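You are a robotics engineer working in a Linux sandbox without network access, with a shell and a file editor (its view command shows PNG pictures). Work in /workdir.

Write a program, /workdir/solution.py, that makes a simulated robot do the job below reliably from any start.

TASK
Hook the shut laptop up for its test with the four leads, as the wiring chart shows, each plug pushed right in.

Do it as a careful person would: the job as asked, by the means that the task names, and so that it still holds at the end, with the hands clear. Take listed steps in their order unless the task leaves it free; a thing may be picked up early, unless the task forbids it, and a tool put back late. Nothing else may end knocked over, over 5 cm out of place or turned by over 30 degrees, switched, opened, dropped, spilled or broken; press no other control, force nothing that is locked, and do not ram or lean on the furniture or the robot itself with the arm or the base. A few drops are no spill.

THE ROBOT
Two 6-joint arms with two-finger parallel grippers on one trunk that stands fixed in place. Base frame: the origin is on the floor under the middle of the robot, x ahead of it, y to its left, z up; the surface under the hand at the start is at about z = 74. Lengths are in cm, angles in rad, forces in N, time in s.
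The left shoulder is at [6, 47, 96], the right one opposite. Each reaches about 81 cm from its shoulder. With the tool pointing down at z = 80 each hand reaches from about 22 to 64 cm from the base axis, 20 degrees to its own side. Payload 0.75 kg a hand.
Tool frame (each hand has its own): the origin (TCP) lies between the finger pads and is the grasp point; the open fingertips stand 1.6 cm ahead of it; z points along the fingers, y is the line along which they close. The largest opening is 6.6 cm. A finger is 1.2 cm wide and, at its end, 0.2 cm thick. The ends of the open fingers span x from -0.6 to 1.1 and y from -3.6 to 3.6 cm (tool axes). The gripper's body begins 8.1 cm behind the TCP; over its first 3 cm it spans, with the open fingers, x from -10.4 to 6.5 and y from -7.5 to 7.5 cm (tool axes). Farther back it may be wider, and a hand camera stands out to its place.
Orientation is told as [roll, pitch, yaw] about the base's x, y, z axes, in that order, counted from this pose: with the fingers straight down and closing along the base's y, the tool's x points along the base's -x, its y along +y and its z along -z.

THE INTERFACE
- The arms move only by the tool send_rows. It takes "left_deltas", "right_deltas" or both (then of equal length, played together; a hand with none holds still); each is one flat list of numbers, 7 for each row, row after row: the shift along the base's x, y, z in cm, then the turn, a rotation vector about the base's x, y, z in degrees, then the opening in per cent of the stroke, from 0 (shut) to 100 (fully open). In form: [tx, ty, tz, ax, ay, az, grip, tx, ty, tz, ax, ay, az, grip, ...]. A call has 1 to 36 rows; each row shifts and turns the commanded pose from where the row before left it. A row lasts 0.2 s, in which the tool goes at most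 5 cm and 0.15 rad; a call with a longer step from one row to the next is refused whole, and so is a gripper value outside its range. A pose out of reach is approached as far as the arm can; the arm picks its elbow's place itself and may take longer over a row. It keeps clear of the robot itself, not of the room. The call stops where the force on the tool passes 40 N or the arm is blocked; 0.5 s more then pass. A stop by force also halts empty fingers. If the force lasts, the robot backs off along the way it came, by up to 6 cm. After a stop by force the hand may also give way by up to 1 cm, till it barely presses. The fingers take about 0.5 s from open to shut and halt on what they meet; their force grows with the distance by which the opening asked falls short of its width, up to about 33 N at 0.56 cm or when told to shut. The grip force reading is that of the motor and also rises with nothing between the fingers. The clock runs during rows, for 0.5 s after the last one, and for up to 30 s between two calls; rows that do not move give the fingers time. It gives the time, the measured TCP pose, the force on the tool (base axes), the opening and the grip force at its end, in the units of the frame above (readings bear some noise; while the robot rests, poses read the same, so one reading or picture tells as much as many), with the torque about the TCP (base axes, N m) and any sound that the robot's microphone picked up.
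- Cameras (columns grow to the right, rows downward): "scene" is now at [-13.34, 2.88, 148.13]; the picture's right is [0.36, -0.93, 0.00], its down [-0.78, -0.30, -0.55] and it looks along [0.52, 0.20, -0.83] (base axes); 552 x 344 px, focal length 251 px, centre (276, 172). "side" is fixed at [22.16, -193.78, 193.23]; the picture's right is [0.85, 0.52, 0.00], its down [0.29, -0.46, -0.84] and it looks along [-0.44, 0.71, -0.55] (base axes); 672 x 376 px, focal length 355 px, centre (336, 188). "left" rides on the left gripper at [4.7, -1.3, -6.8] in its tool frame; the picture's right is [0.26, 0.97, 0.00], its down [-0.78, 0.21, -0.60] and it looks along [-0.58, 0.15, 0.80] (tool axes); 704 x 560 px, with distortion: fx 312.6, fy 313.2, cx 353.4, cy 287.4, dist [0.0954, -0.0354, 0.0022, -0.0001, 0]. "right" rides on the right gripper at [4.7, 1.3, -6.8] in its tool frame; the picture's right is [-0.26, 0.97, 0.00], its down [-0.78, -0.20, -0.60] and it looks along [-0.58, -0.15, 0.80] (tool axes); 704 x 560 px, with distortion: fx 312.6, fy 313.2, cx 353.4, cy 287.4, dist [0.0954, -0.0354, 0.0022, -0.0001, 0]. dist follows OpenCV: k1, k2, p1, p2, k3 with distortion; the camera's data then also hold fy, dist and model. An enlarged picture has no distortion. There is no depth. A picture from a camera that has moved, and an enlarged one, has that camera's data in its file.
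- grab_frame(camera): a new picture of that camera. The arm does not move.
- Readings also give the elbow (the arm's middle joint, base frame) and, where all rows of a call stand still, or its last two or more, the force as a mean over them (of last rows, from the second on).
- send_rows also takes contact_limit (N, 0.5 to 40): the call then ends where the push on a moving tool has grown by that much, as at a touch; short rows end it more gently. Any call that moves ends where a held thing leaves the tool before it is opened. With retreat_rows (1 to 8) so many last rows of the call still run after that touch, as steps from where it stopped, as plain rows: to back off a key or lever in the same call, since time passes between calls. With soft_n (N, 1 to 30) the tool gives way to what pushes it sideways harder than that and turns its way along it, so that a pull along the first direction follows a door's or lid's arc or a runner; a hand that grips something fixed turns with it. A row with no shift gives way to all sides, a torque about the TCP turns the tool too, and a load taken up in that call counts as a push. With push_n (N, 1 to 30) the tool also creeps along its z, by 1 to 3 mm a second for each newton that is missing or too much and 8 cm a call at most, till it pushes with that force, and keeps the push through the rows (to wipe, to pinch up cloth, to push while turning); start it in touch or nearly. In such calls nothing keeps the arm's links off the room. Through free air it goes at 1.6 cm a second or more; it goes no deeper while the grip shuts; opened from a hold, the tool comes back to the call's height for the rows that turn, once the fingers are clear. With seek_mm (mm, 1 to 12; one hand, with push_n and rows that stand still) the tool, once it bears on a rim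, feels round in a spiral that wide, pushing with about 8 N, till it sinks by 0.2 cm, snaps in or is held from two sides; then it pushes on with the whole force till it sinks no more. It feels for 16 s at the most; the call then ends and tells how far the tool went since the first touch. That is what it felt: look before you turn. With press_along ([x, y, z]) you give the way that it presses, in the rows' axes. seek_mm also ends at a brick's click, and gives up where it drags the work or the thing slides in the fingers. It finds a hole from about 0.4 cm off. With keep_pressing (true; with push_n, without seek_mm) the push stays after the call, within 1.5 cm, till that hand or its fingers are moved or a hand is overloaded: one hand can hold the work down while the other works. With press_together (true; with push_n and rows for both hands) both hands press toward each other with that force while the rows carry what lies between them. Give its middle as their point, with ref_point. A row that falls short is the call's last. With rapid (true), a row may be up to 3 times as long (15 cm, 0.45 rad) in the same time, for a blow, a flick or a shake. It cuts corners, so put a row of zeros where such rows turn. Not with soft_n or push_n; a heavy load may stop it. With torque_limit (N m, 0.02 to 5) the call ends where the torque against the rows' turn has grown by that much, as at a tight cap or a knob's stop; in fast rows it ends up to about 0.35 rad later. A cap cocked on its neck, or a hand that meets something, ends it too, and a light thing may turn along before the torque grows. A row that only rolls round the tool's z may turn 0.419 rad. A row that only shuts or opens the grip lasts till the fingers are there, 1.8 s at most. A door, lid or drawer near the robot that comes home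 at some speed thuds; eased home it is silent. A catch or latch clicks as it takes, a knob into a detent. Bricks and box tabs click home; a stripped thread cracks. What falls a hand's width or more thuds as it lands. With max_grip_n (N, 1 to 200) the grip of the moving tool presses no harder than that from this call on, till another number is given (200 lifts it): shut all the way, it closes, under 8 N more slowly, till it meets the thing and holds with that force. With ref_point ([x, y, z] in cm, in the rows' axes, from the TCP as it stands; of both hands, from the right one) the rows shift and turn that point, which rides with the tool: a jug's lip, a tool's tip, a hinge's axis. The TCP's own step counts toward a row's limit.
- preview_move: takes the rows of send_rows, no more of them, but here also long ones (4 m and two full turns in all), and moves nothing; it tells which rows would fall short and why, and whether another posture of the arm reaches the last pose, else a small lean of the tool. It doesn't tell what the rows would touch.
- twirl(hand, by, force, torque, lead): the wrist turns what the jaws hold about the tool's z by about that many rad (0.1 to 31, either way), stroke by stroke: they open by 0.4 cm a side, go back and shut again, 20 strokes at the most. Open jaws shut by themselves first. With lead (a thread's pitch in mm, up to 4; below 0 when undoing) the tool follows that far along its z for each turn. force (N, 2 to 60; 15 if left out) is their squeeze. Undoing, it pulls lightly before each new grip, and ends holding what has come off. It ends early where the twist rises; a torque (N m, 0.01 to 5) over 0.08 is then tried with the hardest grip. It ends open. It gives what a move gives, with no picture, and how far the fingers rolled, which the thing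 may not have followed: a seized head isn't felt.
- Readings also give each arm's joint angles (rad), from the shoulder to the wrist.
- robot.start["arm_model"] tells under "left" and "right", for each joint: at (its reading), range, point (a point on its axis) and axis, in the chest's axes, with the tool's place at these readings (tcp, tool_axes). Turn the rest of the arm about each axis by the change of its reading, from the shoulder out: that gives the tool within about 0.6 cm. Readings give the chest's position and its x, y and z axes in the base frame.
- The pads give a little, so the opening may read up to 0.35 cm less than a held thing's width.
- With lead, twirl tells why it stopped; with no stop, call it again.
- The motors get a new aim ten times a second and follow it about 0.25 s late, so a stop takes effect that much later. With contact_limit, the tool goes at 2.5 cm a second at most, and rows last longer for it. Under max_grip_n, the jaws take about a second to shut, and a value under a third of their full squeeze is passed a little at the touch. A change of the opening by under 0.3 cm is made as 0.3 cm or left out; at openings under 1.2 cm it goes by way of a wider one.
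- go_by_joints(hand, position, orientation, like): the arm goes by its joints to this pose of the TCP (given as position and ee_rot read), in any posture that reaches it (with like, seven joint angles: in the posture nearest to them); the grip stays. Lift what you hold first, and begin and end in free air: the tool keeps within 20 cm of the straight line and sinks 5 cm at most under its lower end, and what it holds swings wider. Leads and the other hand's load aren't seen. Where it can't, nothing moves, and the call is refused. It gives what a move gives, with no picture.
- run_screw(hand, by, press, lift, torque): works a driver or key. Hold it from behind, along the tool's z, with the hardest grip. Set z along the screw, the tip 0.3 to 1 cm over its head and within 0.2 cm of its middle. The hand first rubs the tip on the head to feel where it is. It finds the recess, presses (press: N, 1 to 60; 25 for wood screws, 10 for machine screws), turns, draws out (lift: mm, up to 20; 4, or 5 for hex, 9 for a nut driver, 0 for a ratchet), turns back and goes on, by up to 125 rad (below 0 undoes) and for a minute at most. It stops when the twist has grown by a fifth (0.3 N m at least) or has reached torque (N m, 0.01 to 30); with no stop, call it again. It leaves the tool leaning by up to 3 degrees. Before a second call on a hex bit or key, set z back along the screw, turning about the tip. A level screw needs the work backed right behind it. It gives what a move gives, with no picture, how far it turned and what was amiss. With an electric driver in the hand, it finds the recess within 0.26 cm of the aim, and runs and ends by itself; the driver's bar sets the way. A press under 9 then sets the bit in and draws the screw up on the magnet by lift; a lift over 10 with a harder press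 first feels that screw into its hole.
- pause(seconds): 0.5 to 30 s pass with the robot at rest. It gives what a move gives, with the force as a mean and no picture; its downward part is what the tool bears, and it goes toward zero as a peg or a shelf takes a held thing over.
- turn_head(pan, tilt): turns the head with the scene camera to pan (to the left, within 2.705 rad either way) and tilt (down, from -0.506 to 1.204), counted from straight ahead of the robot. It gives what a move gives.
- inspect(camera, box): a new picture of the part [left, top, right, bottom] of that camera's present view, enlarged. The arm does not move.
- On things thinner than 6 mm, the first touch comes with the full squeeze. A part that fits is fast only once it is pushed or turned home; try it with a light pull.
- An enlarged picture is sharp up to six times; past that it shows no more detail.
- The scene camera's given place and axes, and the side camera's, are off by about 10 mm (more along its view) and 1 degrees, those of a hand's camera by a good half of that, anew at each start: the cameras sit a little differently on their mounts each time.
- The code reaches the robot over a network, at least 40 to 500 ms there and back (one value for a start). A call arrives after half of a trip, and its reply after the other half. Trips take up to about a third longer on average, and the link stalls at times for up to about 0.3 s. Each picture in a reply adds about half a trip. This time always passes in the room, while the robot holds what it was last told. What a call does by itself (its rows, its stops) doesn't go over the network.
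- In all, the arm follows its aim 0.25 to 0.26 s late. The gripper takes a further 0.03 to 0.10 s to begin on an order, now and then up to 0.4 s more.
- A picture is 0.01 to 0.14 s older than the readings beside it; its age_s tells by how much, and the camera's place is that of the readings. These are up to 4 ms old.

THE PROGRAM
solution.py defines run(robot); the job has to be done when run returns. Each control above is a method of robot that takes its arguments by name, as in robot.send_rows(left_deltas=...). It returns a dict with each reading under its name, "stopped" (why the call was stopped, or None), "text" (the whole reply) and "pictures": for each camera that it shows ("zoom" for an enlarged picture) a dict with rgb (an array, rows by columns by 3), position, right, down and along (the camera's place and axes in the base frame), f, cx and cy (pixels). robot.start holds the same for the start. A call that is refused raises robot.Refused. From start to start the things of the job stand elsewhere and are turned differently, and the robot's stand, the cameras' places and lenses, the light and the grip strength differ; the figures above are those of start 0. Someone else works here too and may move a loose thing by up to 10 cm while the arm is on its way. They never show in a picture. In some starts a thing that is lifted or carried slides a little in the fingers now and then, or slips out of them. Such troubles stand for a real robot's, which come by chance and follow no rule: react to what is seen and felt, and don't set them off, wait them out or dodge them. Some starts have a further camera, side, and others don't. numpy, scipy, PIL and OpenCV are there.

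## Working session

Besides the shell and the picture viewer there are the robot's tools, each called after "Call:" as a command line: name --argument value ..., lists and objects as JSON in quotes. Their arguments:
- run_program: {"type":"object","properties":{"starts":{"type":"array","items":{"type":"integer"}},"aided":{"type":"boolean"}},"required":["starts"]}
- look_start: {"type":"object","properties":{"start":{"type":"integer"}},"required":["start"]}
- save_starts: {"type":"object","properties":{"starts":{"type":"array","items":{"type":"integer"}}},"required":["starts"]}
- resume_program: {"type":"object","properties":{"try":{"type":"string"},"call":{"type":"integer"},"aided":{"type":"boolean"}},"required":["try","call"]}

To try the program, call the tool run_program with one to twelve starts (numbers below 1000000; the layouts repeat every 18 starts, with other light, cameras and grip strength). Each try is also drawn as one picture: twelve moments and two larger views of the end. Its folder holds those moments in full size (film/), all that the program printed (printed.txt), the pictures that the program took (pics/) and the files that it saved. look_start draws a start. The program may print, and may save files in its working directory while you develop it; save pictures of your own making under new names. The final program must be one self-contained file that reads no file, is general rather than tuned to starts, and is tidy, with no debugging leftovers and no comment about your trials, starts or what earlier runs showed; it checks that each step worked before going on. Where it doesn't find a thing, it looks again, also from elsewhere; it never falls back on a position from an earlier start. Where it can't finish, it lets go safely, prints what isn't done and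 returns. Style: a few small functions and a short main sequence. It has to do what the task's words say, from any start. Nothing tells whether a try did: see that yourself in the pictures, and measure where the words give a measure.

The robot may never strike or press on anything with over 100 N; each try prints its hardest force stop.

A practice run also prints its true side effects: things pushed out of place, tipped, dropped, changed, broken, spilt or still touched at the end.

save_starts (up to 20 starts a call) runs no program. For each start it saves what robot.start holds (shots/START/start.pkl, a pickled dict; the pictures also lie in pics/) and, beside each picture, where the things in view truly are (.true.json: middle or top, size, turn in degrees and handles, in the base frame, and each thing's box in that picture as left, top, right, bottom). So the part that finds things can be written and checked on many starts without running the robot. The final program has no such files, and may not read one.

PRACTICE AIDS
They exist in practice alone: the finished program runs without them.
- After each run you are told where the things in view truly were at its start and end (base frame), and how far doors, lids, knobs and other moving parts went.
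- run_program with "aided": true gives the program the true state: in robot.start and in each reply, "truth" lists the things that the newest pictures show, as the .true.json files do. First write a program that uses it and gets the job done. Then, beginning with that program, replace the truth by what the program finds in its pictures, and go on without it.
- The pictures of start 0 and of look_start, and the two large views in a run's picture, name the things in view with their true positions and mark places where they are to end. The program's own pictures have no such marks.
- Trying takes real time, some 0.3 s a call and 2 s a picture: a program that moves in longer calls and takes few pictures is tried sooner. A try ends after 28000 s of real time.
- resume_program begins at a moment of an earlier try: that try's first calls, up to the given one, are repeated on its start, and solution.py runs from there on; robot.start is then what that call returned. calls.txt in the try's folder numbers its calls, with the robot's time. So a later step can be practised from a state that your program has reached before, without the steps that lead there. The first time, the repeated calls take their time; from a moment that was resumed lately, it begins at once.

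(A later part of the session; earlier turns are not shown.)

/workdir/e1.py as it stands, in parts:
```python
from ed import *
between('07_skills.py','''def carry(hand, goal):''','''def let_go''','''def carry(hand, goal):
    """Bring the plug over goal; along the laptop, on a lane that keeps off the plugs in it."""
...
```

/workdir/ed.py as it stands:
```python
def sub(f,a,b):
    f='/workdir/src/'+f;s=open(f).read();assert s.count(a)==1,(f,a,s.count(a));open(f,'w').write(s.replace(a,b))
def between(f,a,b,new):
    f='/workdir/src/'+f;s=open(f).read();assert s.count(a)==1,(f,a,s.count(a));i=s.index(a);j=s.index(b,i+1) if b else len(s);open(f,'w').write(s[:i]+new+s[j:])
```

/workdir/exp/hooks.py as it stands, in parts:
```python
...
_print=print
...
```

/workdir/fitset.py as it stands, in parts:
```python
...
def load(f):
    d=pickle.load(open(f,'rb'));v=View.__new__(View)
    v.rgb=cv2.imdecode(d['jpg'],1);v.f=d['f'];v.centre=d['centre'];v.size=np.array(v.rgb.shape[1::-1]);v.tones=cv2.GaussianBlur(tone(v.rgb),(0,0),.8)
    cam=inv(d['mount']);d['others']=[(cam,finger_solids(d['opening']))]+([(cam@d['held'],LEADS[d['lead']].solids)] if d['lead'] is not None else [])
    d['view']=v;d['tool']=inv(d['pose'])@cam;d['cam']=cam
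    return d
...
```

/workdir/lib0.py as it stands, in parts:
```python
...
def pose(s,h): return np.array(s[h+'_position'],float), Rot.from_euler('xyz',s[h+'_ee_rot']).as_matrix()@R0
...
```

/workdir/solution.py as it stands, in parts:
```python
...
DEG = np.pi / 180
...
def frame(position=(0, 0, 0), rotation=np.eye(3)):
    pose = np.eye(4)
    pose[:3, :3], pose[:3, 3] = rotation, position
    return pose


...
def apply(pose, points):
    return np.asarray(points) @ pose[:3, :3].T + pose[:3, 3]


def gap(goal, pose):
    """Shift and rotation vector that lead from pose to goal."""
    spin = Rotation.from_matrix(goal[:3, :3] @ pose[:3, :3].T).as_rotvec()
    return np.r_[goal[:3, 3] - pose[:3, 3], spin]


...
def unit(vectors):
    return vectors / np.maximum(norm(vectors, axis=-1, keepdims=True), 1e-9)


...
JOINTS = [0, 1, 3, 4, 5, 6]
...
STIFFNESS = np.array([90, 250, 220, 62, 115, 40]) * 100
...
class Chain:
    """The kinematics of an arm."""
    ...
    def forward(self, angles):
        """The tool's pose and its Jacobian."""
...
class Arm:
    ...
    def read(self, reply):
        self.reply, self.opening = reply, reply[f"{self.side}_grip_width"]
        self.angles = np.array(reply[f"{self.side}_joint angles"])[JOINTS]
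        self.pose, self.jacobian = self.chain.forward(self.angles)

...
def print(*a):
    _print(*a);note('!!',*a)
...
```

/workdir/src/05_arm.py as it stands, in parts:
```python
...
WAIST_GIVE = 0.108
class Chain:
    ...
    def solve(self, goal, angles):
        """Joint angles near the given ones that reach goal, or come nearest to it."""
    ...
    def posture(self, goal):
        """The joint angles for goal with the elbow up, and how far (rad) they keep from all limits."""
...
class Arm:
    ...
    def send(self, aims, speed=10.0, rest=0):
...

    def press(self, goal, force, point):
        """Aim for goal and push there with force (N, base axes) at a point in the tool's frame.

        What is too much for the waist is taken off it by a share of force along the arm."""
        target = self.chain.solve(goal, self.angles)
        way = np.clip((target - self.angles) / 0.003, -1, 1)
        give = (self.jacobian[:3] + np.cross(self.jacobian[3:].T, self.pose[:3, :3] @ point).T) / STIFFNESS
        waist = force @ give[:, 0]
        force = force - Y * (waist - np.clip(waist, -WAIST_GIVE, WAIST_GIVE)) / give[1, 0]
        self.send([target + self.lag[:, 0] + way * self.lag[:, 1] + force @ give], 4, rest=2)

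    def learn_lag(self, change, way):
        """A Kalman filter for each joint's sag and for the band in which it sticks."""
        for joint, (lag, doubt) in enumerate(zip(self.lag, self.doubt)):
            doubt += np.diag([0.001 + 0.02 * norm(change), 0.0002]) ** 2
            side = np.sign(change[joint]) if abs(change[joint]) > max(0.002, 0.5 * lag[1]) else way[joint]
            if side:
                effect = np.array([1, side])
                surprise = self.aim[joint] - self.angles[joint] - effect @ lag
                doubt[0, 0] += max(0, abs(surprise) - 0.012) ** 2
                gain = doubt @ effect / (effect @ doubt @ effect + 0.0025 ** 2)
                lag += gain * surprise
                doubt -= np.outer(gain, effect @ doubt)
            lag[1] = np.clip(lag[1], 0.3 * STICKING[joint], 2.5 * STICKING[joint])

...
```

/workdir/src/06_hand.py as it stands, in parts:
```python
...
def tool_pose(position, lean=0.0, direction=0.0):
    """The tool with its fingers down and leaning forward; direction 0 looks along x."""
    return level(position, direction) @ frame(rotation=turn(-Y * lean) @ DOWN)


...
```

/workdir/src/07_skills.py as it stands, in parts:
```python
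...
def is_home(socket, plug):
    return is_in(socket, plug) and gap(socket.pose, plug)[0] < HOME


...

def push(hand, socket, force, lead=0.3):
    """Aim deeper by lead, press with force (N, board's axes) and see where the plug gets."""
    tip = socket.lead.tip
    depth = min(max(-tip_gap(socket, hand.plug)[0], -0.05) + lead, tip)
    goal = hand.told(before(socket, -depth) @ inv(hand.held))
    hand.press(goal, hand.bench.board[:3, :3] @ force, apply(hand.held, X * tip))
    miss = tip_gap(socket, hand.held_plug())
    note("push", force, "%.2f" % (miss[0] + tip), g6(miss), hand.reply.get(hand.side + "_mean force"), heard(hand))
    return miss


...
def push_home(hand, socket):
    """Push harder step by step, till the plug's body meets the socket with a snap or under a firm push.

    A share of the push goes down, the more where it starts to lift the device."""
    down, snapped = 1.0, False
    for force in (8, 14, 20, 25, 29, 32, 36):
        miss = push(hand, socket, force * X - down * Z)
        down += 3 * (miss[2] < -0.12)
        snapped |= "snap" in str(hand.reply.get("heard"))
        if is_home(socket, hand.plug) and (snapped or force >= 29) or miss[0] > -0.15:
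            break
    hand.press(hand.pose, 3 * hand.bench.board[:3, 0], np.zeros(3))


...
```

```bash
cd /workdir; grep -n -A16 "== laptop VIDEO" runs/027_start72/log.txt | cut -c1-220 | head -5; awk '/== laptop VIDEO/{f=1} /== IN 2/{f=0} f' runs/027_start72/log.txt | cut -c1-220 | tail -22
```

```text
46:[97] == laptop VIDEO
47-[100] socket laptop VIDEO 0.21 [ 0.82 -0.00  0.00|-0.0 -0.2 -0.0]
48-[104] found 0.97 1.00 [ -8.74 -14.97]
49-[105] found 0.96 1.00 [-13.75 -14.98]
50-[106] found 0.94 1.00 [ -8.96 -14.97]
[106] found 0.94 1.00 [ -8.96 -14.97]
[107] found 0.94 1.00 [-14.04 -14.99]
[107] loose [([-8.7, -15.0, 0.5], 90), ([-13.7, -15.0, 0.5], 89)]
[107] way right 0.25 17.999999999999986
[108]    locate 0.96 sd 0.56 jump [ 0.31 -0.22 -0.02| 0.1 -0.5 -0.1]
[117] pick [ 0.11 -0.03 -0.02| 0.2 -0.2 -0.1]
[119] held 1.89 [-0.04 -0.01  0.01|-0.2 -0.6 -0.1]
[123] line [ 1.78  0.02  0.05|-0.5  0.1 -0.1]
[125] line [ 0.98  0.07  0.07| 0.1 -0.5 -0.0]
[127] line [ 0.39 -0.07 -0.12|-0.0  0.1 -0.2]
[129] line [ 0.32  0.02 -0.03|-0.0  0.1 -0.2]
[131] push [0. 0. 0.] 0.86 [-0.04 -0.00  0.02| 0.0 -0.2  0.1] [-3.84, -5.6, 2.05] {}
[133] push [4. 0. 0.] 0.75 [-0.15 -0.03  0.04| 0.2 -0.3  0.1] [-6.11, -3.59, -1.25] {}
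[135] push [8. 0. 0.] 0.62 [-0.28 -0.02  0.05| 0.2  0.1  0.0] [-7.54, 2.21, 3.46] {}
[137] push [ 8.  0. -1.] 0.62 [-0.28 -0.02  0.04| 0.3 -0.1  0.1] [-11.12, -5.61, 1.95] {}
[139] push [14.  0. -1.] 0.57 [-0.33 -0.01  0.04| 0.2  0.0 -0.2] [-10.88, 5.02, 0.56] {}
[141] push [20.  0. -1.] 0.37 [-0.53  0.03  0.04| 0.1  0.1 -0.4] [-19.14, -2.24, -4.15] {}
[143] push [25.  0. -1.] 0.35 [-0.55  0.02  0.04| 0.4 -0.0 -0.1] [-26.26, -12.06, 0.91] {}
[145] push [29.  0. -1.] 0.34 [-0.56 -0.05  0.01| 0.3 -0.1 -0.1] [-28.43, -15.34, -5.92] {}
[147] push [32.  0. -1.] 0.33 [-0.57 -0.05  0.01| 0.3 -0.1 -0.1] [-29.09, -15.69, -4.94] {}
[149] push [36.  0. -1.] -0.06 [-0.96 -0.07 -0.01| 0.1 -0.1  0.0] [-30.53, -19.63, -5.88] {'heard': 'snap'}
[153] released [-0.04 -0.05  0.00| 0.2 -0.4 -0.1]
```

```bash
cd /workdir; ls exp; grep -l "push_n" exp/* *.py src_021/* runs/*/solution.py 2>/dev/null; grep -l "blocked" runs/*/printed.txt runs/*/calls.txt 2>/dev/null | head -20; ls runs/027_start72 | grep -v '^t[0-9]' ; sed -n 1,5p runs/027_start72/calls.txt | cut -c1-250; wc -l runs/027_start72/calls.txt
```

```text
drop.py
e1.py
e2.py
e3.py
e4.py
e5.py
e6.py
e6h.py
e7.py
e8.py
hooks.py
m0.py
runs/017_start0/solution.py
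runs/013_start11/printed.txt
runs/014_start0/printed.txt
runs/014_start11/printed.txt
runs/016_start0/printed.txt
runs/016_start11/printed.txt
runs/017_start0/printed.txt
runs/018_start0/printed.txt
runs/026_start23/printed.txt
calls.txt
film
film.png
log.txt
pics
printed.txt
solution.py
steps.txt
1 3.1 s send_rows
2 8.9 s send_rows
3 10.6 s turn_head
4 11.0 s grab_frame
5 16.1 s send_rows
593 runs/027_start72/calls.txt
```

```bash
cd /workdir; grep -n -B12 -A12 "push_n" runs/017_start0/solution.py | cut -c1-200; cat runs/017_start0/printed.txt | cut -c1-260 | head -40; grep -h blocked runs/026_start23/printed.txt runs/018_start0/printed.txt| cut -c1-300
```

```text
1127-
1128-def run(robot):
1129-    ch=Chain(M0,'right')
1130-    def show(tag,r):
1131-        t=robot.grab_frame(camera='right').get('truth')
1132-        t=t['things'] if isinstance(t,dict) else t
1133-        _print(tag,r['time_s'],r['stopped'],r.get('right_position'),r.get('right_ft_force'),r.get('right_mean force'),r.get('heard'),r['right_joint angles'])
1134-        _print('    ',[(x['name'][:9],x['centre'],x.get('yaw')) for x in t if x['name'] in('red video plug','shut laptop','beige work board')])
1135-    r=robot.pause(seconds=.5);show('start',r)
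1136-    q=np.array(r['right_joint angles'])[JOINTS];p,J=ch.forward(q)
1137-    d=J[:3]@(X@J[:3]/STIFFNESS);_print(d);d=unit(d)
1138-    for n in (20,25,30):
1139:        r=robot.send_rows(right_deltas=[0,0,0,0,0,0,0]*10,push_n=n,press_along=d.tolist());show(n,r);_print(r['text'][:400])
start 248.1 None [36.12, 1.09, 79.29] [-24.0, -8.7, 4.1] [-23.97, -8.46, 3.62] None [1.094, 0.908, 0.0, 1.042, -0.262, 1.134, 1.246]
     [('red video', [45.3, -28.9, 78.3], -90.0), ('red video', [35.5, 1.9, 78.1], -90.0), ('beige wor', [40.9, 10.0, 76.0], -90.0), ('shut lapt', [46.9, 10.0, 78.7], -90.0)]
[ 0.32 -0.14  0.05]
20 250.5 stopped in row 9 (right hand): the arm was blocked; the commanded pose is now the measured one [36.1, 0.95, 79.32] [-1.1, -1.6, 0.5] [-23.78, -8.23, 4.44] None [1.093, 0.904, 0.0, 1.049, -0.262, 1.134, 1.239]
     [('red video', [45.3, -28.9, 78.3], -90.0), ('red video', [35.5, 1.9, 78.2], -89.0), ('beige wor', [40.9, 10.0, 76.0], -90.0), ('shut lapt', [46.9, 10.0, 78.7], -90.0)]
time_s: 250.5
left_position: [24.27, 57.83, 104.79]
left_ee_rot: [-0.037, -0.023, -0.017]
left_ft_force: [0.1, -0.1, 0.0]
left_mean force: [-0.05, -0.07, 0.01]
left_torque: [-0.03, 0.02, 0.02]
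left_grip_width: 2.28
left_gripper_force: 0.0
left_joint angles: [-0.574, -0.487, 0.0, 2.075, 0.042, 1.553, -0.593]
left_elbow: [-1.3, 42.19, 125.3]
right_position: [36.1, 0.95, 79.32]
right_ee_rot: [-0.04, 
25 253.2 None [36.15, 0.98, 79.42] [-19.9, -11.5, 1.1] [-11.03, -7.13, 0.92] None [1.079, 0.915, 0.0, 1.018, -0.213, 1.164, 1.136]
     [('red video', [45.3, -28.9, 78.3], -90.0), ('red video', [35.5, 1.7, 78.2], -86.0), ('beige wor', [40.9, 10.0, 76.0], -90.0), ('shut lapt', [46.9, 10.0, 78.7], -90.0)]
time_s: 253.2
left_position: [24.26, 57.84, 104.79]
left_ee_rot: [-0.037, -0.023, -0.017]
left_ft_force: [-0.4, -0.6, 0.3]
left_mean force: [0.03, 0.16, 0.11]
left_torque: [0.01, -0.02, 0.04]
left_grip_width: 2.28
left_gripper_force: 0.1
left_joint angles: [-0.574, -0.487, 0.0, 2.075, 0.042, 1.553, -0.593]
left_elbow: [-1.4, 42.19, 125.3]
right_position: [36.15, 0.98, 79.42]
right_ee_rot: [-0.051,
30 255.4 stopped in row 8 (right hand): the arm was blocked; the commanded pose is now the measured one [36.21, 0.91, 79.52] [0.4, -2.9, 2.0] [-25.87, -14.81, 3.04] None [1.068, 0.929, 0.0, 0.983, -0.185, 1.203, 1.079]
     [('red video', [45.3, -28.9, 78.3], -90.0), ('red video', [35.5, 1.7, 78.3], -86.0), ('beige wor', [40.9, 10.0, 76.0], -90.0), ('shut lapt', [46.9, 10.0, 78.7], -90.0)]
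time_s: 255.4
left_position: [24.27, 57.84, 104.79]
left_ee_rot: [-0.037, -0.023, -0.017]
left_ft_force: [0.0, 0.0, 0.5]
left_mean force: [-0.05, 0.16, 0.12]
left_torque: [-0.01, 0.01, 0.02]
left_grip_width: 2.28
the right arm was stopped: stopped in row 6 (right hand): the arm was blocked; the commanded pose is now the measured one
(10, 0) 258.7 stopped in row 2 (right hand): the arm was blocked; the commanded pose is now the measured one [36.15, 0.99, 79.33] [-1.8, -4.1, 2.0] None []
```

```bash
cd /workdir; ls runs/027_start72/pics | head -8; ls runs/027_start72/pics | wc -l; python3 - <<'E'
L=[l.split() for l in open('/workdir/runs/027_start72/calls.txt')]
n=0
for c,t,_,k,*r in L:
    if k in('grab_frame','inspect'): n+=1
    if 225<int(c)<275: print(c,t,k,n,end=' | ')
E
sed -n 1100,1128p runs/017_start0/solution.py | cut -c1-200 | tail -8
```

```text
000_left.json
000_left.png
000_right.json
000_right.png
000_scene.json
000_scene.png
000_side.json
000_side.png
660
226 342.0 inspect 114 | 227 343.9 send_rows 114 | 228 344.3 grab_frame 115 | 229 345.2 inspect 116 | 230 347.2 send_rows 116 | 231 347.7 grab_frame 117 | 232 348.6 inspect 118 | 233 352.4 send_rows 118 | 234 352.8 grab_frame 119 | 235 353.7 inspect 120 | 236 355.8 send_rows 120 | 237 356.3 grab_frame 121 | 238 357.2 inspect 122 | 239 364.6 send_rows 122 | 240 366.1 turn_head 122 | 241 366.6 grab_frame 123 | 242 368.3 inspect 124 | 243 369.5 inspect 125 | 244 370.7 inspect 126 | 245 372.0 inspect 127 | 246 380.1 send_rows 127 | 247 381.5 send_rows 127 | 248 382.1 grab_frame 128 | 249 384.7 send_rows 128 | 250 386.3 send_rows 128 | 251 386.8 grab_frame 129 | 252 389.0 send_rows 129 | 253 390.3 send_rows 129 | 254 391.8 send_rows 129 | 255 393.1 send_rows 129 | 256 393.5 grab_frame 130 | 257 395.6 send_rows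 130 | 258 396.1 grab_frame 131 | 259 398.0 send_rows 131 | 260 398.4 grab_frame 132 | 261 400.4 send_rows 132 | 262 400.9 grab_frame 133 | 263 403.4 send_rows 133 | 264 403.9 grab_frame 134 | 265 404.9 inspect 135 | 266 412.3 send_rows 135 | 267 413.7 send_rows 135 | 268 414.1 grab_frame 136 | 269 415.4 inspect 137 | 270 417.7 send_rows 137 | 271 419.2 send_rows 137 | 272 419.7 grab_frame 138 | 273 420.6 inspect 139 | 274 422.3 send_rows 139 |     _print(*a);note('!!',*a)
def heard(h): return {k:v for k,v in h.reply.items() if not k.startswith(('left','right','chest','head','t','stopped','pict'))}


M0={'arm_model': {'left': {'at': [0.44488, 0.16563, 0.0, 1.4008, -0.0014, 1.59628, 0.44227], 'range': [[-3.05433, 3.05433], [-1.81514, 1.22173], [0.0, 0.0], [0.03491, 3.10669], [-3.05433, 3.05433], [-


def run(robot):
```

```bash
cd /workdir; python3 - <<'E'
L=[l.split() for l in open('/workdir/runs/027_start72/calls.txt')]
th=[i for i,l in enumerate(L) if l[3]=='turn_head'];print([L[i][0] for i in th])
print(' '.join(l[0]+l[3][0] for l in L[th[3]:th[4]]))
E
```

```text
['3', '31', '97', '157', '240', '320', '377', '439', '511', '584']
157t 158g 159i 160i 161i 162i 163s 164s 165g 166s 167s 168s 169s 170g 171s 172s 173g 174s 175g 176s 177g 178s 179g 180i 181s 182s 183g 184i 185s 186g 187i 188s 189s 190s 191g 192i 193s 194s 195g 196i 197s 198s 199s 200s 201g 202i 203s 204g 205i 206s 207g 208i 209s 210g 211i 212s 213g 214i 215s 216g 217i 218s 219g 220i 221s 222g 223i 224s 225g 226i 227s 228g 229i 230s 231g 232i 233s 234g 235i 236s 237g 238i 239s
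```

```bash
cd /workdir; grep -h "^M0=" runs/017_start0/solution.py | cut -c1-100; cat > mkexp.py <<'E'
import sys,glob,pickle
s=''.join(open(f).read() for f in sorted(glob.glob('/workdir/src/*.py')))+open('/workdir/exp/hooks.py').read()
s+='\n'+[l for l in open('/workdir/runs/017_start0/solution.py') if l.startswith('M0=')][0]+open(sys.argv[1]).read()
open('/workdir/solution.py','w').write(s)
E
cat > exp/p1.py <<'E'
def run(robot):
    ch=Chain(M0,'right')
    def show(tag,r):
        _print(tag,r['time_s'],r['stopped'],r.get('right_position'),r.get('right_ft_force'),r.get('right_mean force'),r.get('heard'),r['right_joint angles'])
    r=robot.pause(seconds=.5);show('start',r)
    q=np.array(r['right_joint angles'])[JOINTS];p,J=ch.forward(q)
    aim=q+(np.array([20,0,-1])@J[:3])/STIFFNESS
    _print(aim-q)
    for d in (-.006,-.006,-.006,-.006,-.006,-.006):
        new=aim+np.array([d,0,0,0,0,0]);st=gap(ch.forward(new)[0],ch.forward(aim)[0]);aim=new
        r=robot.send_rows(right_deltas=[*st[:3],*st[3:]/DEG,0]+[0]*14);show(d,r)
        if r['stopped'] or r.get('heard'): break
E
python3 mkexp.py exp/p1.py; python3 - <<'E'
import pickle
s=pickle.load(open('/workdir/shots/0/start.pkl','rb'));print(s['arm_model']['right']['axis'][0], s['arm_model']['right'].keys())
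E
```

```text
M0={'arm_model': {'left': {'at': [0.44488, 0.16563, 0.0, 1.4008, -0.0014, 1.59628, 0.44227], 'range'
[0.0, 0.0, 1.0] dict_keys(['at', 'range', 'point', 'axis', 'slides', 'tcp', 'tool_axes'])
```

```bash
cd /workdir; python3 - <<'E'
import pickle,glob
exec(''.join(open(f).read() for f in sorted(glob.glob('/workdir/src/*.py'))))
np.set_printoptions(precision=3,suppress=True)
s=pickle.load(open('/workdir/shots/0/start.pkl','rb'))
for side in('left','right'):
    m=s['arm_model'][side];print(side,np.array(m['axis']),m['at'],np.array(m['point']),s[side+'_joint angles'],s[side+'_position'])
    c=Chain(s,side);print(c.posture(c.tool))
E
grep -n "def posture" -A12 src/05_arm.py
```

```text
left [[ 0.     0.    -1.   ]
 [ 0.43   0.903  0.   ]
 [ 0.     0.     0.   ]
 [ 0.43   0.903  0.   ]
 [-0.903  0.43  -0.004]
 [ 0.43   0.903  0.001]
 [ 0.018 -0.01   1.   ]] [0.44488, 0.16563, 0.0, 1.4008, -0.0014, 1.59628, 0.44227] [[ 6.   47.   -4.8 ]
 [ 6.   47.    0.  ]
 [ 6.   47.    0.  ]
 [15.76 42.35 28.61]
 [33.82 33.74 28.7 ]
 [42.84 29.44 28.74]
 [42.65 29.54 18.27]] [0.445, 0.166, 0.0, 1.401, -0.002, 1.597, 0.442] [42.47, 29.64, 104.76]
(array([ 0.445,  0.166,  1.401, -0.001,  1.596,  0.442]), np.float64(0.6028300000000044))
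right [[ 0.     0.     1.   ]
 [-0.843  0.538  0.   ]
 [ 0.     0.     0.   ]
 [-0.843  0.538  0.   ]
 [ 0.53   0.831  0.167]
 [-0.843  0.538  0.002]
 [-0.015 -0.02  -1.   ]] [1.00269, 0.76079, 0.0, 0.64193, 0.00175, 1.76383, 0.99431] [[  6.   -47.    -4.81]
 [  6.   -47.     0.  ]
 [  6.   -47.     0.  ]
 [ 19.45 -25.93  17.62]
 [ 30.06  -9.31  20.97]
 [ 35.37  -1.    22.64]
 [ 35.21  -1.21  12.17]] [1.002, 0.761, 0.0, 0.642, 0.002, 1.765, 0.995] [35.09, -1.4, 98.67]
(array([1.003, 0.761, 0.642, 0.002, 1.764, 0.994]), np.float64(0.3919300000186139))
45:    def posture(self, goal):
46-        """The joint angles for goal with the elbow up, and how far (rad) they keep from all limits."""
47-        way, ahead = goal[:3, 3] - self.points[1], -goal[:3, 0]
48-        waist = -np.arctan2(way[1], way[0])
49-        angles = self.solve(goal, np.array([waist, 0.4, 1.2, 0, 1.4, waist + np.arctan2(ahead[1], ahead[0])]))
50-        angles = (angles + np.pi) % (2 * np.pi) - np.pi
51-        if norm(gap(goal, self.forward(angles)[0])) > 0.01:
52-            return angles, -1.0
53-        return angles, min(*(angles - self.limits[0]), *(self.limits[1] - angles), angles[4], 1.9 - abs(angles[3]))
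54-
55-
56-class Arm:
57-    """Moves a soft arm whose joints stick. Poses here are those that its motors tell."""
```

```bash
cd /workdir; cat > t27.py <<'E'
import pickle,glob
exec(''.join(open(f).read() for f in sorted(glob.glob('/workdir/src/*.py'))))
np.set_printoptions(precision=3,suppress=True)
for k in range(18):
    s=pickle.load(open('/workdir/shots/%d/start.pkl'%k,'rb'));print(k,[s['arm_model'][x]['axis'][0][2] for x in('left','right')],s['chest position'],end='; ')
print();print(s['arm_model']['left']['range'],s['arm_model']['right']['range'])
L,R=Chain(s,'left'),Chain(s,'right');rg=np.random.default_rng(0);bad=0;n=0
for i in range(1500):
    x,y,z,l,d=rg.uniform(22,62),rg.uniform(-15,60),rg.uniform(76,100),rg.uniform(-20,30),rg.uniform(-130,130)
    a=L.posture(tool_pose((x,y,z),l*DEG,d*DEG));b=R.posture(tool_pose((x,-y,z),l*DEG,-d*DEG))
    if max(a[1],b[1])>0.06:
        n+=1
        if abs(a[1]-b[1])>.03:
            bad+=1
            if bad<12: print(np.array([x,y,z,l,d]).round(),a,b)
print(n,bad)
E
OMP_NUM_THREADS=1 python3 t27.py
```

```text
0 [-1.0, 1.0] [0.02, -0.0, 96.02]; 1 [-1.0, 1.0] [-0.02, -0.02, 96.01]; 2 [-1.0, 1.0] [0.01, -0.01, 96.0]; 3 [-1.0, 1.0] [-0.01, 0.0, 95.99]; 4 [-1.0, 1.0] [-0.01, -0.0, 95.98]; 5 [-1.0, 1.0] [0.01, -0.01, 96.0]; 6 [-1.0, 1.0] [0.0, -0.01, 96.01]; 7 [-1.0, 1.0] [0.01, 0.01, 95.99]; 8 [-1.0, 1.0] [0.01, -0.01, 96.0]; 9 [-1.0, 1.0] [-0.0, 0.01, 96.0]; 10 [-1.0, 1.0] [0.0, 0.01, 95.99]; 11 [-1.0, 1.0] [-0.0, -0.0, 96.01]; 12 [-1.0, 1.0] [0.01, 0.01, 96.01]; 13 [-1.0, 1.0] [-0.01, 0.01, 96.0]; 14 [-1.0, 1.0] [-0.01, 0.01, 96.0]; 15 [-1.0, 1.0] [0.01, 0.01, 96.01]; 16 [-1.0, 1.0] [-0.01, -0.01, 96.0]; 17 [-1.0, 1.0] [0.0, 0.0, 95.99]; 
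[[-3.05433, 3.05433], [-1.81514, 1.22173], [0.0, 0.0], [0.03491, 3.10669], [-3.05433, 3.05433], [-1.8326, 2.19911], [-3.05433, 3.05433]] [[-3.05433, 3.05433], [-1.81514, 1.22173], [0.0, 0.0], [0.03491, 3.10669], [-3.05433, 3.05433], [-1.8326, 2.19911], [-3.05433, 3.05433]]
1103 0
```

Call:
resume_program --try "027_start72" --call 220 --aided true

```text
start 72: the program ran to its end; ended at 342 s after 4 calls; force stops 0; side effects: sk red lead b is still touched; picture: runs/028_start72/film.png
truly, at the start (base frame, cm): black power lead middle [29.6, 41.2, 75.1]; black power plug middle [32.1, 26.4, 75.4], turned -180.0 degrees; black power plug middle [27.1, 26.4, 75.4], turned 180.0 degrees; yellow network lead middle [39.0, 42.9, 75.1]; yellow network plug middle [41.5, 29.8, 75.4], turned 180.0 degrees; yellow network plug middle [36.5, 29.8, 75.4], turned -180.0 degrees; blue data lead middle [39.0, -22.9, 75.0]; blue data plug middle [41.5, -10.0, 75.3], turned 0.0 degrees; blue data plug middle [36.5, -10.0, 75.3], turned 0.0 degrees; red video lead middle [29.6, -21.2, 75.0]; red video plug middle [32.1, -6.5, 75.3], turned 0.0 degrees; red video plug middle [27.1, -6.5, 75.3], turned 0.0 degrees; network switch middle [51.6, 32.6, 77.7], turned -90.0 degrees; shut laptop middle [46.8, 10.0, 78.7], turned -90.0 degrees; beige work board middle [40.8, 10.0, 76.0], turned -90.0 degrees; power unit middle [51.6, 46.5, 78.1], turned -90.0 degrees
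truly, at the end (base frame, cm): black power lead middle [28.0, 33.2, 76.0]; black power plug middle [45.3, 44.1, 78.6], turned -90.0 degrees; yellow network lead middle [39.0, 42.9, 75.1]; yellow network plug middle [41.5, 29.8, 75.4], turned -180.0 degrees; yellow network plug middle [36.5, 29.8, 75.4], turned -180.0 degrees; blue data lead middle [39.0, -22.9, 75.0]; blue data plug middle [41.5, -9.9, 75.3], turned 0.0 degrees; blue data plug middle [36.5, -10.0, 75.3], turned 0.0 degrees; red video lead middle [24.6, -10.4, 75.1]; red video plug middle [32.2, -6.4, 75.3], turned 1.0 degrees; red video plug middle [35.5, 1.9, 78.1], turned -90.0 degrees; beige work board middle [40.9, 10.0, 76.0], turned -90.0 degrees; shut laptop middle [46.9, 10.0, 78.7], turned -90.0 degrees; drive dock middle [51.7, -12.6, 80.7], turned -90.0 degrees; wiring chart middle [64.0, 10.0, 88.7], turned -90.0 degrees; test monitor middle [51.7, -26.5, 82.1], turned -90.0 degrees
start 336.7 None [36.02, 1.07, 79.37] [-21.7, -3.8, -1.0] [-21.01, -3.91, -1.48] None [1.098, 0.887, 0.0, 1.084, -0.274, 1.093, 1.262]
[-0.11 -0.   -0.01 -0.05 -0.01  0.  ]
-0.006 338.3 None [36.02, 1.08, 79.39] [-21.7, -4.0, -3.4] [-21.29, -3.38, -3.77] None [1.098, 0.89, 0.0, 1.077, -0.272, 1.101, 1.262]
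-0.006 339.9 None [36.03, 1.09, 79.38] [-20.8, -0.5, 1.0] [-20.41, -1.02, -1.02] None [1.098, 0.892, 0.0, 1.075, -0.272, 1.101, 1.262]
-0.006 341.6 stopped in row 3 (right hand): the arm was blocked; the commanded pose is now the measured one [36.02, 0.92, 79.37] [-0.2, -2.4, 1.4] [-20.59, -0.14, 1.28] None [1.096, 0.887, 0.0, 1.084, -0.274, 1.1, 1.264]
```

```bash
cd /workdir; cat > exp/p1.py <<'E'
def run(robot):
    ch=Chain(M0,'right')
    def show(tag,r):
        _print(tag,r['time_s'],r['stopped'],r.get('right_position'),r.get('right_ft_force'),r.get('right_mean force'),r.get('heard'),r['right_joint angles'])
    r=robot.pause(seconds=.5);show('start',r)
    q=np.array(r['right_joint angles'])[JOINTS];p,J=ch.forward(q)
    aim=q+(np.array([20,0,-1])@J[:3])/STIFFNESS
    for d in (.02,.035,.05,.065,.08):
        new=aim+(np.array([d*90/.48,0,0])@J[:3])/STIFFNESS;st=gap(ch.forward(new)[0],ch.forward(aim)[0])
        row=np.r_[st[:3],st[3:]/DEG,0]
        r=robot.send_rows(right_deltas=[*row,*[0]*7,*-row]);show(d,r)
        if r['stopped'] or r.get('heard'): break
E
python3 mkexp.py exp/p1.py
```

```text
(no output)
```

Call:
resume_program --try "027_start72" --call 220 --aided true

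```text
start 72: the program ran to its end; ended at 340 s after 3 calls; force stops 0; side effects: sk red lead b is still touched; picture: runs/029_start72/film.png
truly, at the start (base frame, cm): black power lead middle [29.6, 41.2, 75.1]; black power plug middle [32.1, 26.4, 75.4], turned -180.0 degrees; black power plug middle [27.1, 26.4, 75.4], turned 180.0 degrees; yellow network lead middle [39.0, 42.9, 75.1]; yellow network plug middle [41.5, 29.8, 75.4], turned 180.0 degrees; yellow network plug middle [36.5, 29.8, 75.4], turned -180.0 degrees; blue data lead middle [39.0, -22.9, 75.0]; blue data plug middle [41.5, -10.0, 75.3], turned 0.0 degrees; blue data plug middle [36.5, -10.0, 75.3], turned 0.0 degrees; red video lead middle [29.6, -21.2, 75.0]; red video plug middle [32.1, -6.5, 75.3], turned 0.0 degrees; red video plug middle [27.1, -6.5, 75.3], turned 0.0 degrees; network switch middle [51.6, 32.6, 77.7], turned -90.0 degrees; shut laptop middle [46.8, 10.0, 78.7], turned -90.0 degrees; beige work board middle [40.8, 10.0, 76.0], turned -90.0 degrees; power unit middle [51.6, 46.5, 78.1], turned -90.0 degrees
truly, at the end (base frame, cm): black power lead middle [28.0, 33.2, 76.0]; black power plug middle [45.3, 44.1, 78.6], turned -90.0 degrees; yellow network lead middle [39.0, 42.9, 75.1]; yellow network plug middle [41.5, 29.8, 75.4], turned -180.0 degrees; yellow network plug middle [36.5, 29.8, 75.4], turned -180.0 degrees; blue data lead middle [39.0, -22.9, 75.0]; blue data plug middle [41.5, -9.9, 75.3], turned 0.0 degrees; blue data plug middle [36.5, -10.0, 75.3], turned 0.0 degrees; red video lead middle [24.6, -10.4, 75.1]; red video plug middle [32.2, -6.4, 75.3], turned 1.0 degrees; red video plug middle [35.5, 1.9, 78.1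], turned -90.0 degrees; beige work board middle [40.9, 10.0, 76.0], turned -90.0 degrees; shut laptop middle [46.9, 10.0, 78.7], turned -90.0 degrees; drive dock middle [51.7, -12.6, 80.7], turned -90.0 degrees; wiring chart middle [64.0, 10.0, 88.7], turned -90.0 degrees; test monitor middle [51.7, -26.5, 82.1], turned -90.0 degrees
start 336.7 None [36.04, 1.09, 79.35] [-20.9, -2.8, -1.3] [-20.9, -3.77, -1.6] None [1.098, 0.887, 0.0, 1.084, -0.274, 1.093, 1.262]
0.02 338.3 None [36.04, 1.1, 79.35] [-20.0, -1.5, 0.2] None None [1.098, 0.89, 0.0, 1.077, -0.272, 1.1, 1.264]
0.035 339.8 stopped in row 3 (right hand): the arm was blocked; the commanded pose is now the measured one [36.02, 0.95, 79.37] [-0.9, -2.5, 0.9] None None [1.098, 0.887, 0.0, 1.086, -0.276, 1.098, 1.265]
```

```bash
cd /workdir; sed -i 's/for d in (.02,.035,.05,.065,.08):/for d in (.06,):/' exp/p1.py; python3 mkexp.py exp/p1.py
```

```text
(no output)
```

Call:
resume_program --try "027_start72" --call 220 --aided true

```text
start 72: the program ran to its end; ended at 338 s after 2 calls; force stops 0; side effects: sk red lead b is still touched; picture: runs/030_start72/film.png
truly, at the start (base frame, cm): black power lead middle [29.6, 41.2, 75.1]; black power plug middle [32.1, 26.4, 75.4], turned -180.0 degrees; black power plug middle [27.1, 26.4, 75.4], turned 180.0 degrees; yellow network lead middle [39.0, 42.9, 75.1]; yellow network plug middle [41.5, 29.8, 75.4], turned 180.0 degrees; yellow network plug middle [36.5, 29.8, 75.4], turned -180.0 degrees; blue data lead middle [39.0, -22.9, 75.0]; blue data plug middle [41.5, -10.0, 75.3], turned 0.0 degrees; blue data plug middle [36.5, -10.0, 75.3], turned 0.0 degrees; red video lead middle [29.6, -21.2, 75.0]; red video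 plug middle [32.1, -6.5, 75.3], turned 0.0 degrees; red video plug middle [27.1, -6.5, 75.3], turned 0.0 degrees; network switch middle [51.6, 32.6, 77.7], turned -90.0 degrees; shut laptop middle [46.8, 10.0, 78.7], turned -90.0 degrees; beige work board middle [40.8, 10.0, 76.0], turned -90.0 degrees; power unit middle [51.6, 46.5, 78.1], turned -90.0 degrees
truly, at the end (base frame, cm): black power lead middle [28.0, 33.2, 76.0]; black power plug middle [45.3, 44.1, 78.6], turned -90.0 degrees; yellow network lead middle [39.0, 42.9, 75.1]; yellow network plug middle [41.5, 29.8, 75.4], turned -180.0 degrees; yellow network plug middle [36.5, 29.8, 75.4], turned -180.0 degrees; blue data lead middle [39.0, -22.9, 75.0]; blue data plug middle [41.5, -9.9, 75.3], turned 0.0 degrees; blue data plug middle [36.5, -10.0, 75.3], turned 0.0 degrees; red video lead middle [24.5, -10.4, 75.0]; red video plug middle [32.2, -6.4, 75.3], turned 1.0 degrees; red video plug middle [35.5, 1.9, 78.1], turned -90.0 degrees; beige work board middle [40.9, 10.0, 76.0], turned -90.0 degrees; shut laptop middle [46.9, 10.0, 78.7], turned -90.0 degrees; drive dock middle [51.7, -12.6, 80.7], turned -90.0 degrees; wiring chart middle [64.0, 10.0, 88.7], turned -90.0 degrees; test monitor middle [51.7, -26.5, 82.1], turned -90.0 degrees
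start 336.7 None [36.04, 1.09, 79.35] [-20.9, -2.8, -1.3] [-20.9, -3.77, -1.6] None [1.098, 0.887, 0.0, 1.084, -0.274, 1.093, 1.262]
0.06 338.2 stopped in row 3 (right hand): the arm was blocked; the commanded pose is now the measured one [36.01, 0.93, 79.36] [-1.3, -2.7, 1.1] None None [1.098, 0.885, 0.0, 1.087, -0.276, 1.096, 1.264]
```

```bash
cd /workdir; cat > exp/p1.py <<'E'
def run(robot):
    ch=Chain(M0,'right')
    def show(tag,r):
        _print(tag,r['time_s'],r['stopped'],r.get('right_position'),r.get('right_ft_force'),r.get('right_mean force'),r.get('heard'),r['right_joint angles'])
    r=robot.pause(seconds=.5);show('start',r)
    q=np.array(r['right_joint angles'])[JOINTS];p,J=ch.forward(q)
    aim=q+(np.array([25,7,-1])@J[:3])/STIFFNESS
    tip=p[:3,3]+X*2.5-Z*1.2
    def about(v): return np.r_[np.cross(v,p[:3,3]-tip),v]
    for name,tw in (('z',np.r_[0,0,.3,0,0,0]),('roll',about(X*1.5*DEG)),('pitch',about(Y*1.5*DEG)),('yaw',about(Z*1.5*DEG)),('roll3',about(X*3*DEG)),('pitch3',about(Y*3*DEG)),('yaw3',about(Z*3*DEG))):
        dq=np.linalg.solve(J,tw);dq[0]=0;rows=[];cur=aim
        for s in (1,1,-1,-1,1,1,-1,-1,0,0,0):
            new=aim+s*dq;st=gap(ch.forward(new)[0],ch.forward(cur)[0]);cur=new
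            rows+=[*st[:3],*st[3:]/DEG,0]
        r=robot.send_rows(right_deltas=rows);show(name,r)
        if r['stopped'] or r.get('heard'): break
E
python3 mkexp.py exp/p1.py
```

```text
(no output)
```

Call:
resume_program --try "027_start72" --call 223 --aided true

```text
start 72: the program ran to its end; ended at 347 s after 3 calls; force stops 0; side effects: sk red lead b is still touched; picture: runs/031_start72/film.png
truly, at the start (base frame, cm): black power lead middle [29.6, 41.2, 75.1]; black power plug middle [32.1, 26.4, 75.4], turned -180.0 degrees; black power plug middle [27.1, 26.4, 75.4], turned 180.0 degrees; yellow network lead middle [39.0, 42.9, 75.1]; yellow network plug middle [41.5, 29.8, 75.4], turned 180.0 degrees; yellow network plug middle [36.5, 29.8, 75.4], turned -180.0 degrees; blue data lead middle [39.0, -22.9, 75.0]; blue data plug middle [41.5, -10.0, 75.3], turned 0.0 degrees; blue data plug middle [36.5, -10.0, 75.3], turned 0.0 degrees; red video lead middle [29.6, -21.2, 75.0]; red video plug middle [32.1, -6.5, 75.3], turned 0.0 degrees; red video plug middle [27.1, -6.5, 75.3], turned 0.0 degrees; network switch middle [51.6, 32.6, 77.7], turned -90.0 degrees; shut laptop middle [46.8, 10.0, 78.7], turned -90.0 degrees; beige work board middle [40.8, 10.0, 76.0], turned -90.0 degrees; power unit middle [51.6, 46.5, 78.1], turned -90.0 degrees
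truly, at the end (base frame, cm): black power lead middle [28.0, 33.2, 76.0]; black power plug middle [45.3, 44.1, 78.6], turned -90.0 degrees; yellow network lead middle [39.0, 42.9, 75.1]; yellow network plug middle [41.6, 29.8, 75.4], turned -180.0 degrees; yellow network plug middle [36.6, 29.8, 75.4], turned -180.0 degrees; blue data lead middle [39.0, -22.9, 75.0]; blue data plug middle [41.6, -9.9, 75.3], turned 0.0 degrees; blue data plug middle [36.6, -9.9, 75.3], turned 0.0 degrees; red video lead middle [24.8, -10.3, 75.1]; red video plug middle [32.3, -6.4, 75.3], turned 1.0 degrees; red video plug middle [36.0, 2.0, 78.1], turned -90.0 degrees; beige work board middle [40.9, 10.0, 76.0], turned -90.0 degrees; shut laptop middle [46.9, 10.0, 78.7], turned -90.0 degrees; drive dock middle [51.7, -12.6, 80.7], turned -90.0 degrees; wiring chart middle [64.0, 10.0, 88.7], turned -90.0 degrees; test monitor middle [51.7, -26.5, 82.1], turned -90.0 degrees
start 340.1 None [36.06, 1.14, 79.37] [-28.2, -13.7, 1.8] [-27.45, -13.89, 1.4] None [1.098, 0.894, 0.0, 1.07, -0.272, 1.105, 1.262]
z 343.3 None [36.09, 1.16, 79.37] [-26.6, -10.9, 4.6] [-26.72, -11.43, 4.05] None [1.098, 0.897, 0.0, 1.061, -0.271, 1.112, 1.258]
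roll 346.6 None [36.49, 1.14, 79.31] [-21.4, -5.0, 4.4] [-21.36, -5.54, 2.64] snap [1.093, 0.906, 0.0, 1.049, -0.276, 1.115, 1.257]
```

```bash
cd /workdir; cat ed.py; python3 - <<'E'
from ed import *
sub('05_arm.py','''        waist = -np.arctan2(way[1], way[0])
        angles = self.solve(goal, np.array([waist, 0.4, 1.2, 0, 1.4, waist + np.arctan2(ahead[1], ahead[0])]))
''','''        waist, facing = self.axes[0, 2] * np.arctan2([way[1], ahead[1]], [way[0], ahead[0]])
        angles = self.solve(goal, np.array([waist, 0.4, 1.2, 0, 1.4, waist - facing]))
''')
between('05_arm.py','    def press(self','    def learn_lag','''    def press(self, goal, force, point=np.zeros(3), rock=0.0):
        """Aim for goal and push there with force (N, base axes) at a point in the tool's frame.

        What is too much for the waist is taken off it by a share of force along the arm.
        With rock (rad) the tool rolls to and fro about the line of the push, against friction."""
        target = self.chain.solve(goal, self.angles)
        way = np.clip((target - self.angles) / 0.003, -1, 1)
        moves = self.jacobian[:3] + np.cross(self.jacobian[3:].T, self.pose[:3, :3] @ point).T
        sway = np.linalg.solve(np.vstack([moves, self.jacobian[3:]]), np.r_[0, 0, 0, rock * unit(force)])
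        sway[0], give = 0, moves / STIFFNESS
        waist = force @ give[:, 0]
        force = force - Y * (waist - np.clip(waist, -WAIST_GIVE, WAIST_GIVE)) / give[1, 0]
        aim = target + self.lag[:, 0] + way * self.lag[:, 1] + force @ give
        sides = (0, 0, 1, 1, -1, -1, 1, 1, -1, -1, 0) if rock else (0,)
        self.send([aim + side * sway for side in sides], 4, rest=2)

''')
sub('07_skills.py','def push(hand, socket, force, lead=0.3):','def push(hand, socket, force, lead=0.3, rock=0.0):')
sub('07_skills.py','apply(hand.held, X * tip))','apply(hand.held, X * tip), rock)')
sub('07_skills.py','''        miss = push(hand, socket, force * X - down * Z)
''','''        tight = force > 25 and not is_home(socket, hand.plug)
        miss = push(hand, socket, force * X - down * Z, rock=1.5 * DEG * tight)
''')
sub('07_skills.py','''A share of the push goes down, the more where it starts to lift the device."""''','''A share of the push goes down, the more where it starts to lift the device. A tight plug is rocked a little."""''')
sub('07_skills.py','hand.press(hand.pose, 3 * hand.bench.board[:3, 0], np.zeros(3))','hand.press(hand.pose, 3 * hand.bench.board[:3, 0])')
E
OMP_NUM_THREADS=1 python3 t27.py | tail -3; python3 build.py exp/hooks.py; python3 -c "import ast;ast.parse(open('/workdir/solution.py').read())"
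```

```text
def sub(f,a,b):
    f='/workdir/src/'+f;s=open(f).read();assert s.count(a)==1,(f,a,s.count(a));open(f,'w').write(s.replace(a,b))
def between(f,a,b,new):
    f='/workdir/src/'+f;s=open(f).read();assert s.count(a)==1,(f,a,s.count(a));i=s.index(a);j=s.index(b,i+1) if b else len(s);open(f,'w').write(s[:i]+new+s[j:])
0 [-1.0, 1.0] [0.02, -0.0, 96.02]; 1 [-1.0, 1.0] [-0.02, -0.02, 96.01]; 2 [-1.0, 1.0] [0.01, -0.01, 96.0]; 3 [-1.0, 1.0] [-0.01, 0.0, 95.99]; 4 [-1.0, 1.0] [-0.01, -0.0, 95.98]; 5 [-1.0, 1.0] [0.01, -0.01, 96.0]; 6 [-1.0, 1.0] [0.0, -0.01, 96.01]; 7 [-1.0, 1.0] [0.01, 0.01, 95.99]; 8 [-1.0, 1.0] [0.01, -0.01, 96.0]; 9 [-1.0, 1.0] [-0.0, 0.01, 96.0]; 10 [-1.0, 1.0] [0.0, 0.01, 95.99]; 11 [-1.0, 1.0] [-0.0, -0.0, 96.01]; 12 [-1.0, 1.0] [0.01, 0.01, 96.01]; 13 [-1.0, 1.0] [-0.01, 0.01, 96.0]; 14 [-1.0, 1.0] [-0.01, 0.01, 96.0]; 15 [-1.0, 1.0] [0.01, 0.01, 96.01]; 16 [-1.0, 1.0] [-0.01, -0.01, 96.0]; 17 [-1.0, 1.0] [0.0, 0.0, 95.99]; 
[[-3.05433, 3.05433], [-1.81514, 1.22173], [0.0, 0.0], [0.03491, 3.10669], [-3.05433, 3.05433], [-1.8326, 2.19911], [-3.05433, 3.05433]] [[-3.05433, 3.05433], [-1.81514, 1.22173], [0.0, 0.0], [0.03491, 3.10669], [-3.05433, 3.05433], [-1.8326, 2.19911], [-3.05433, 3.05433]]
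1103 0
```

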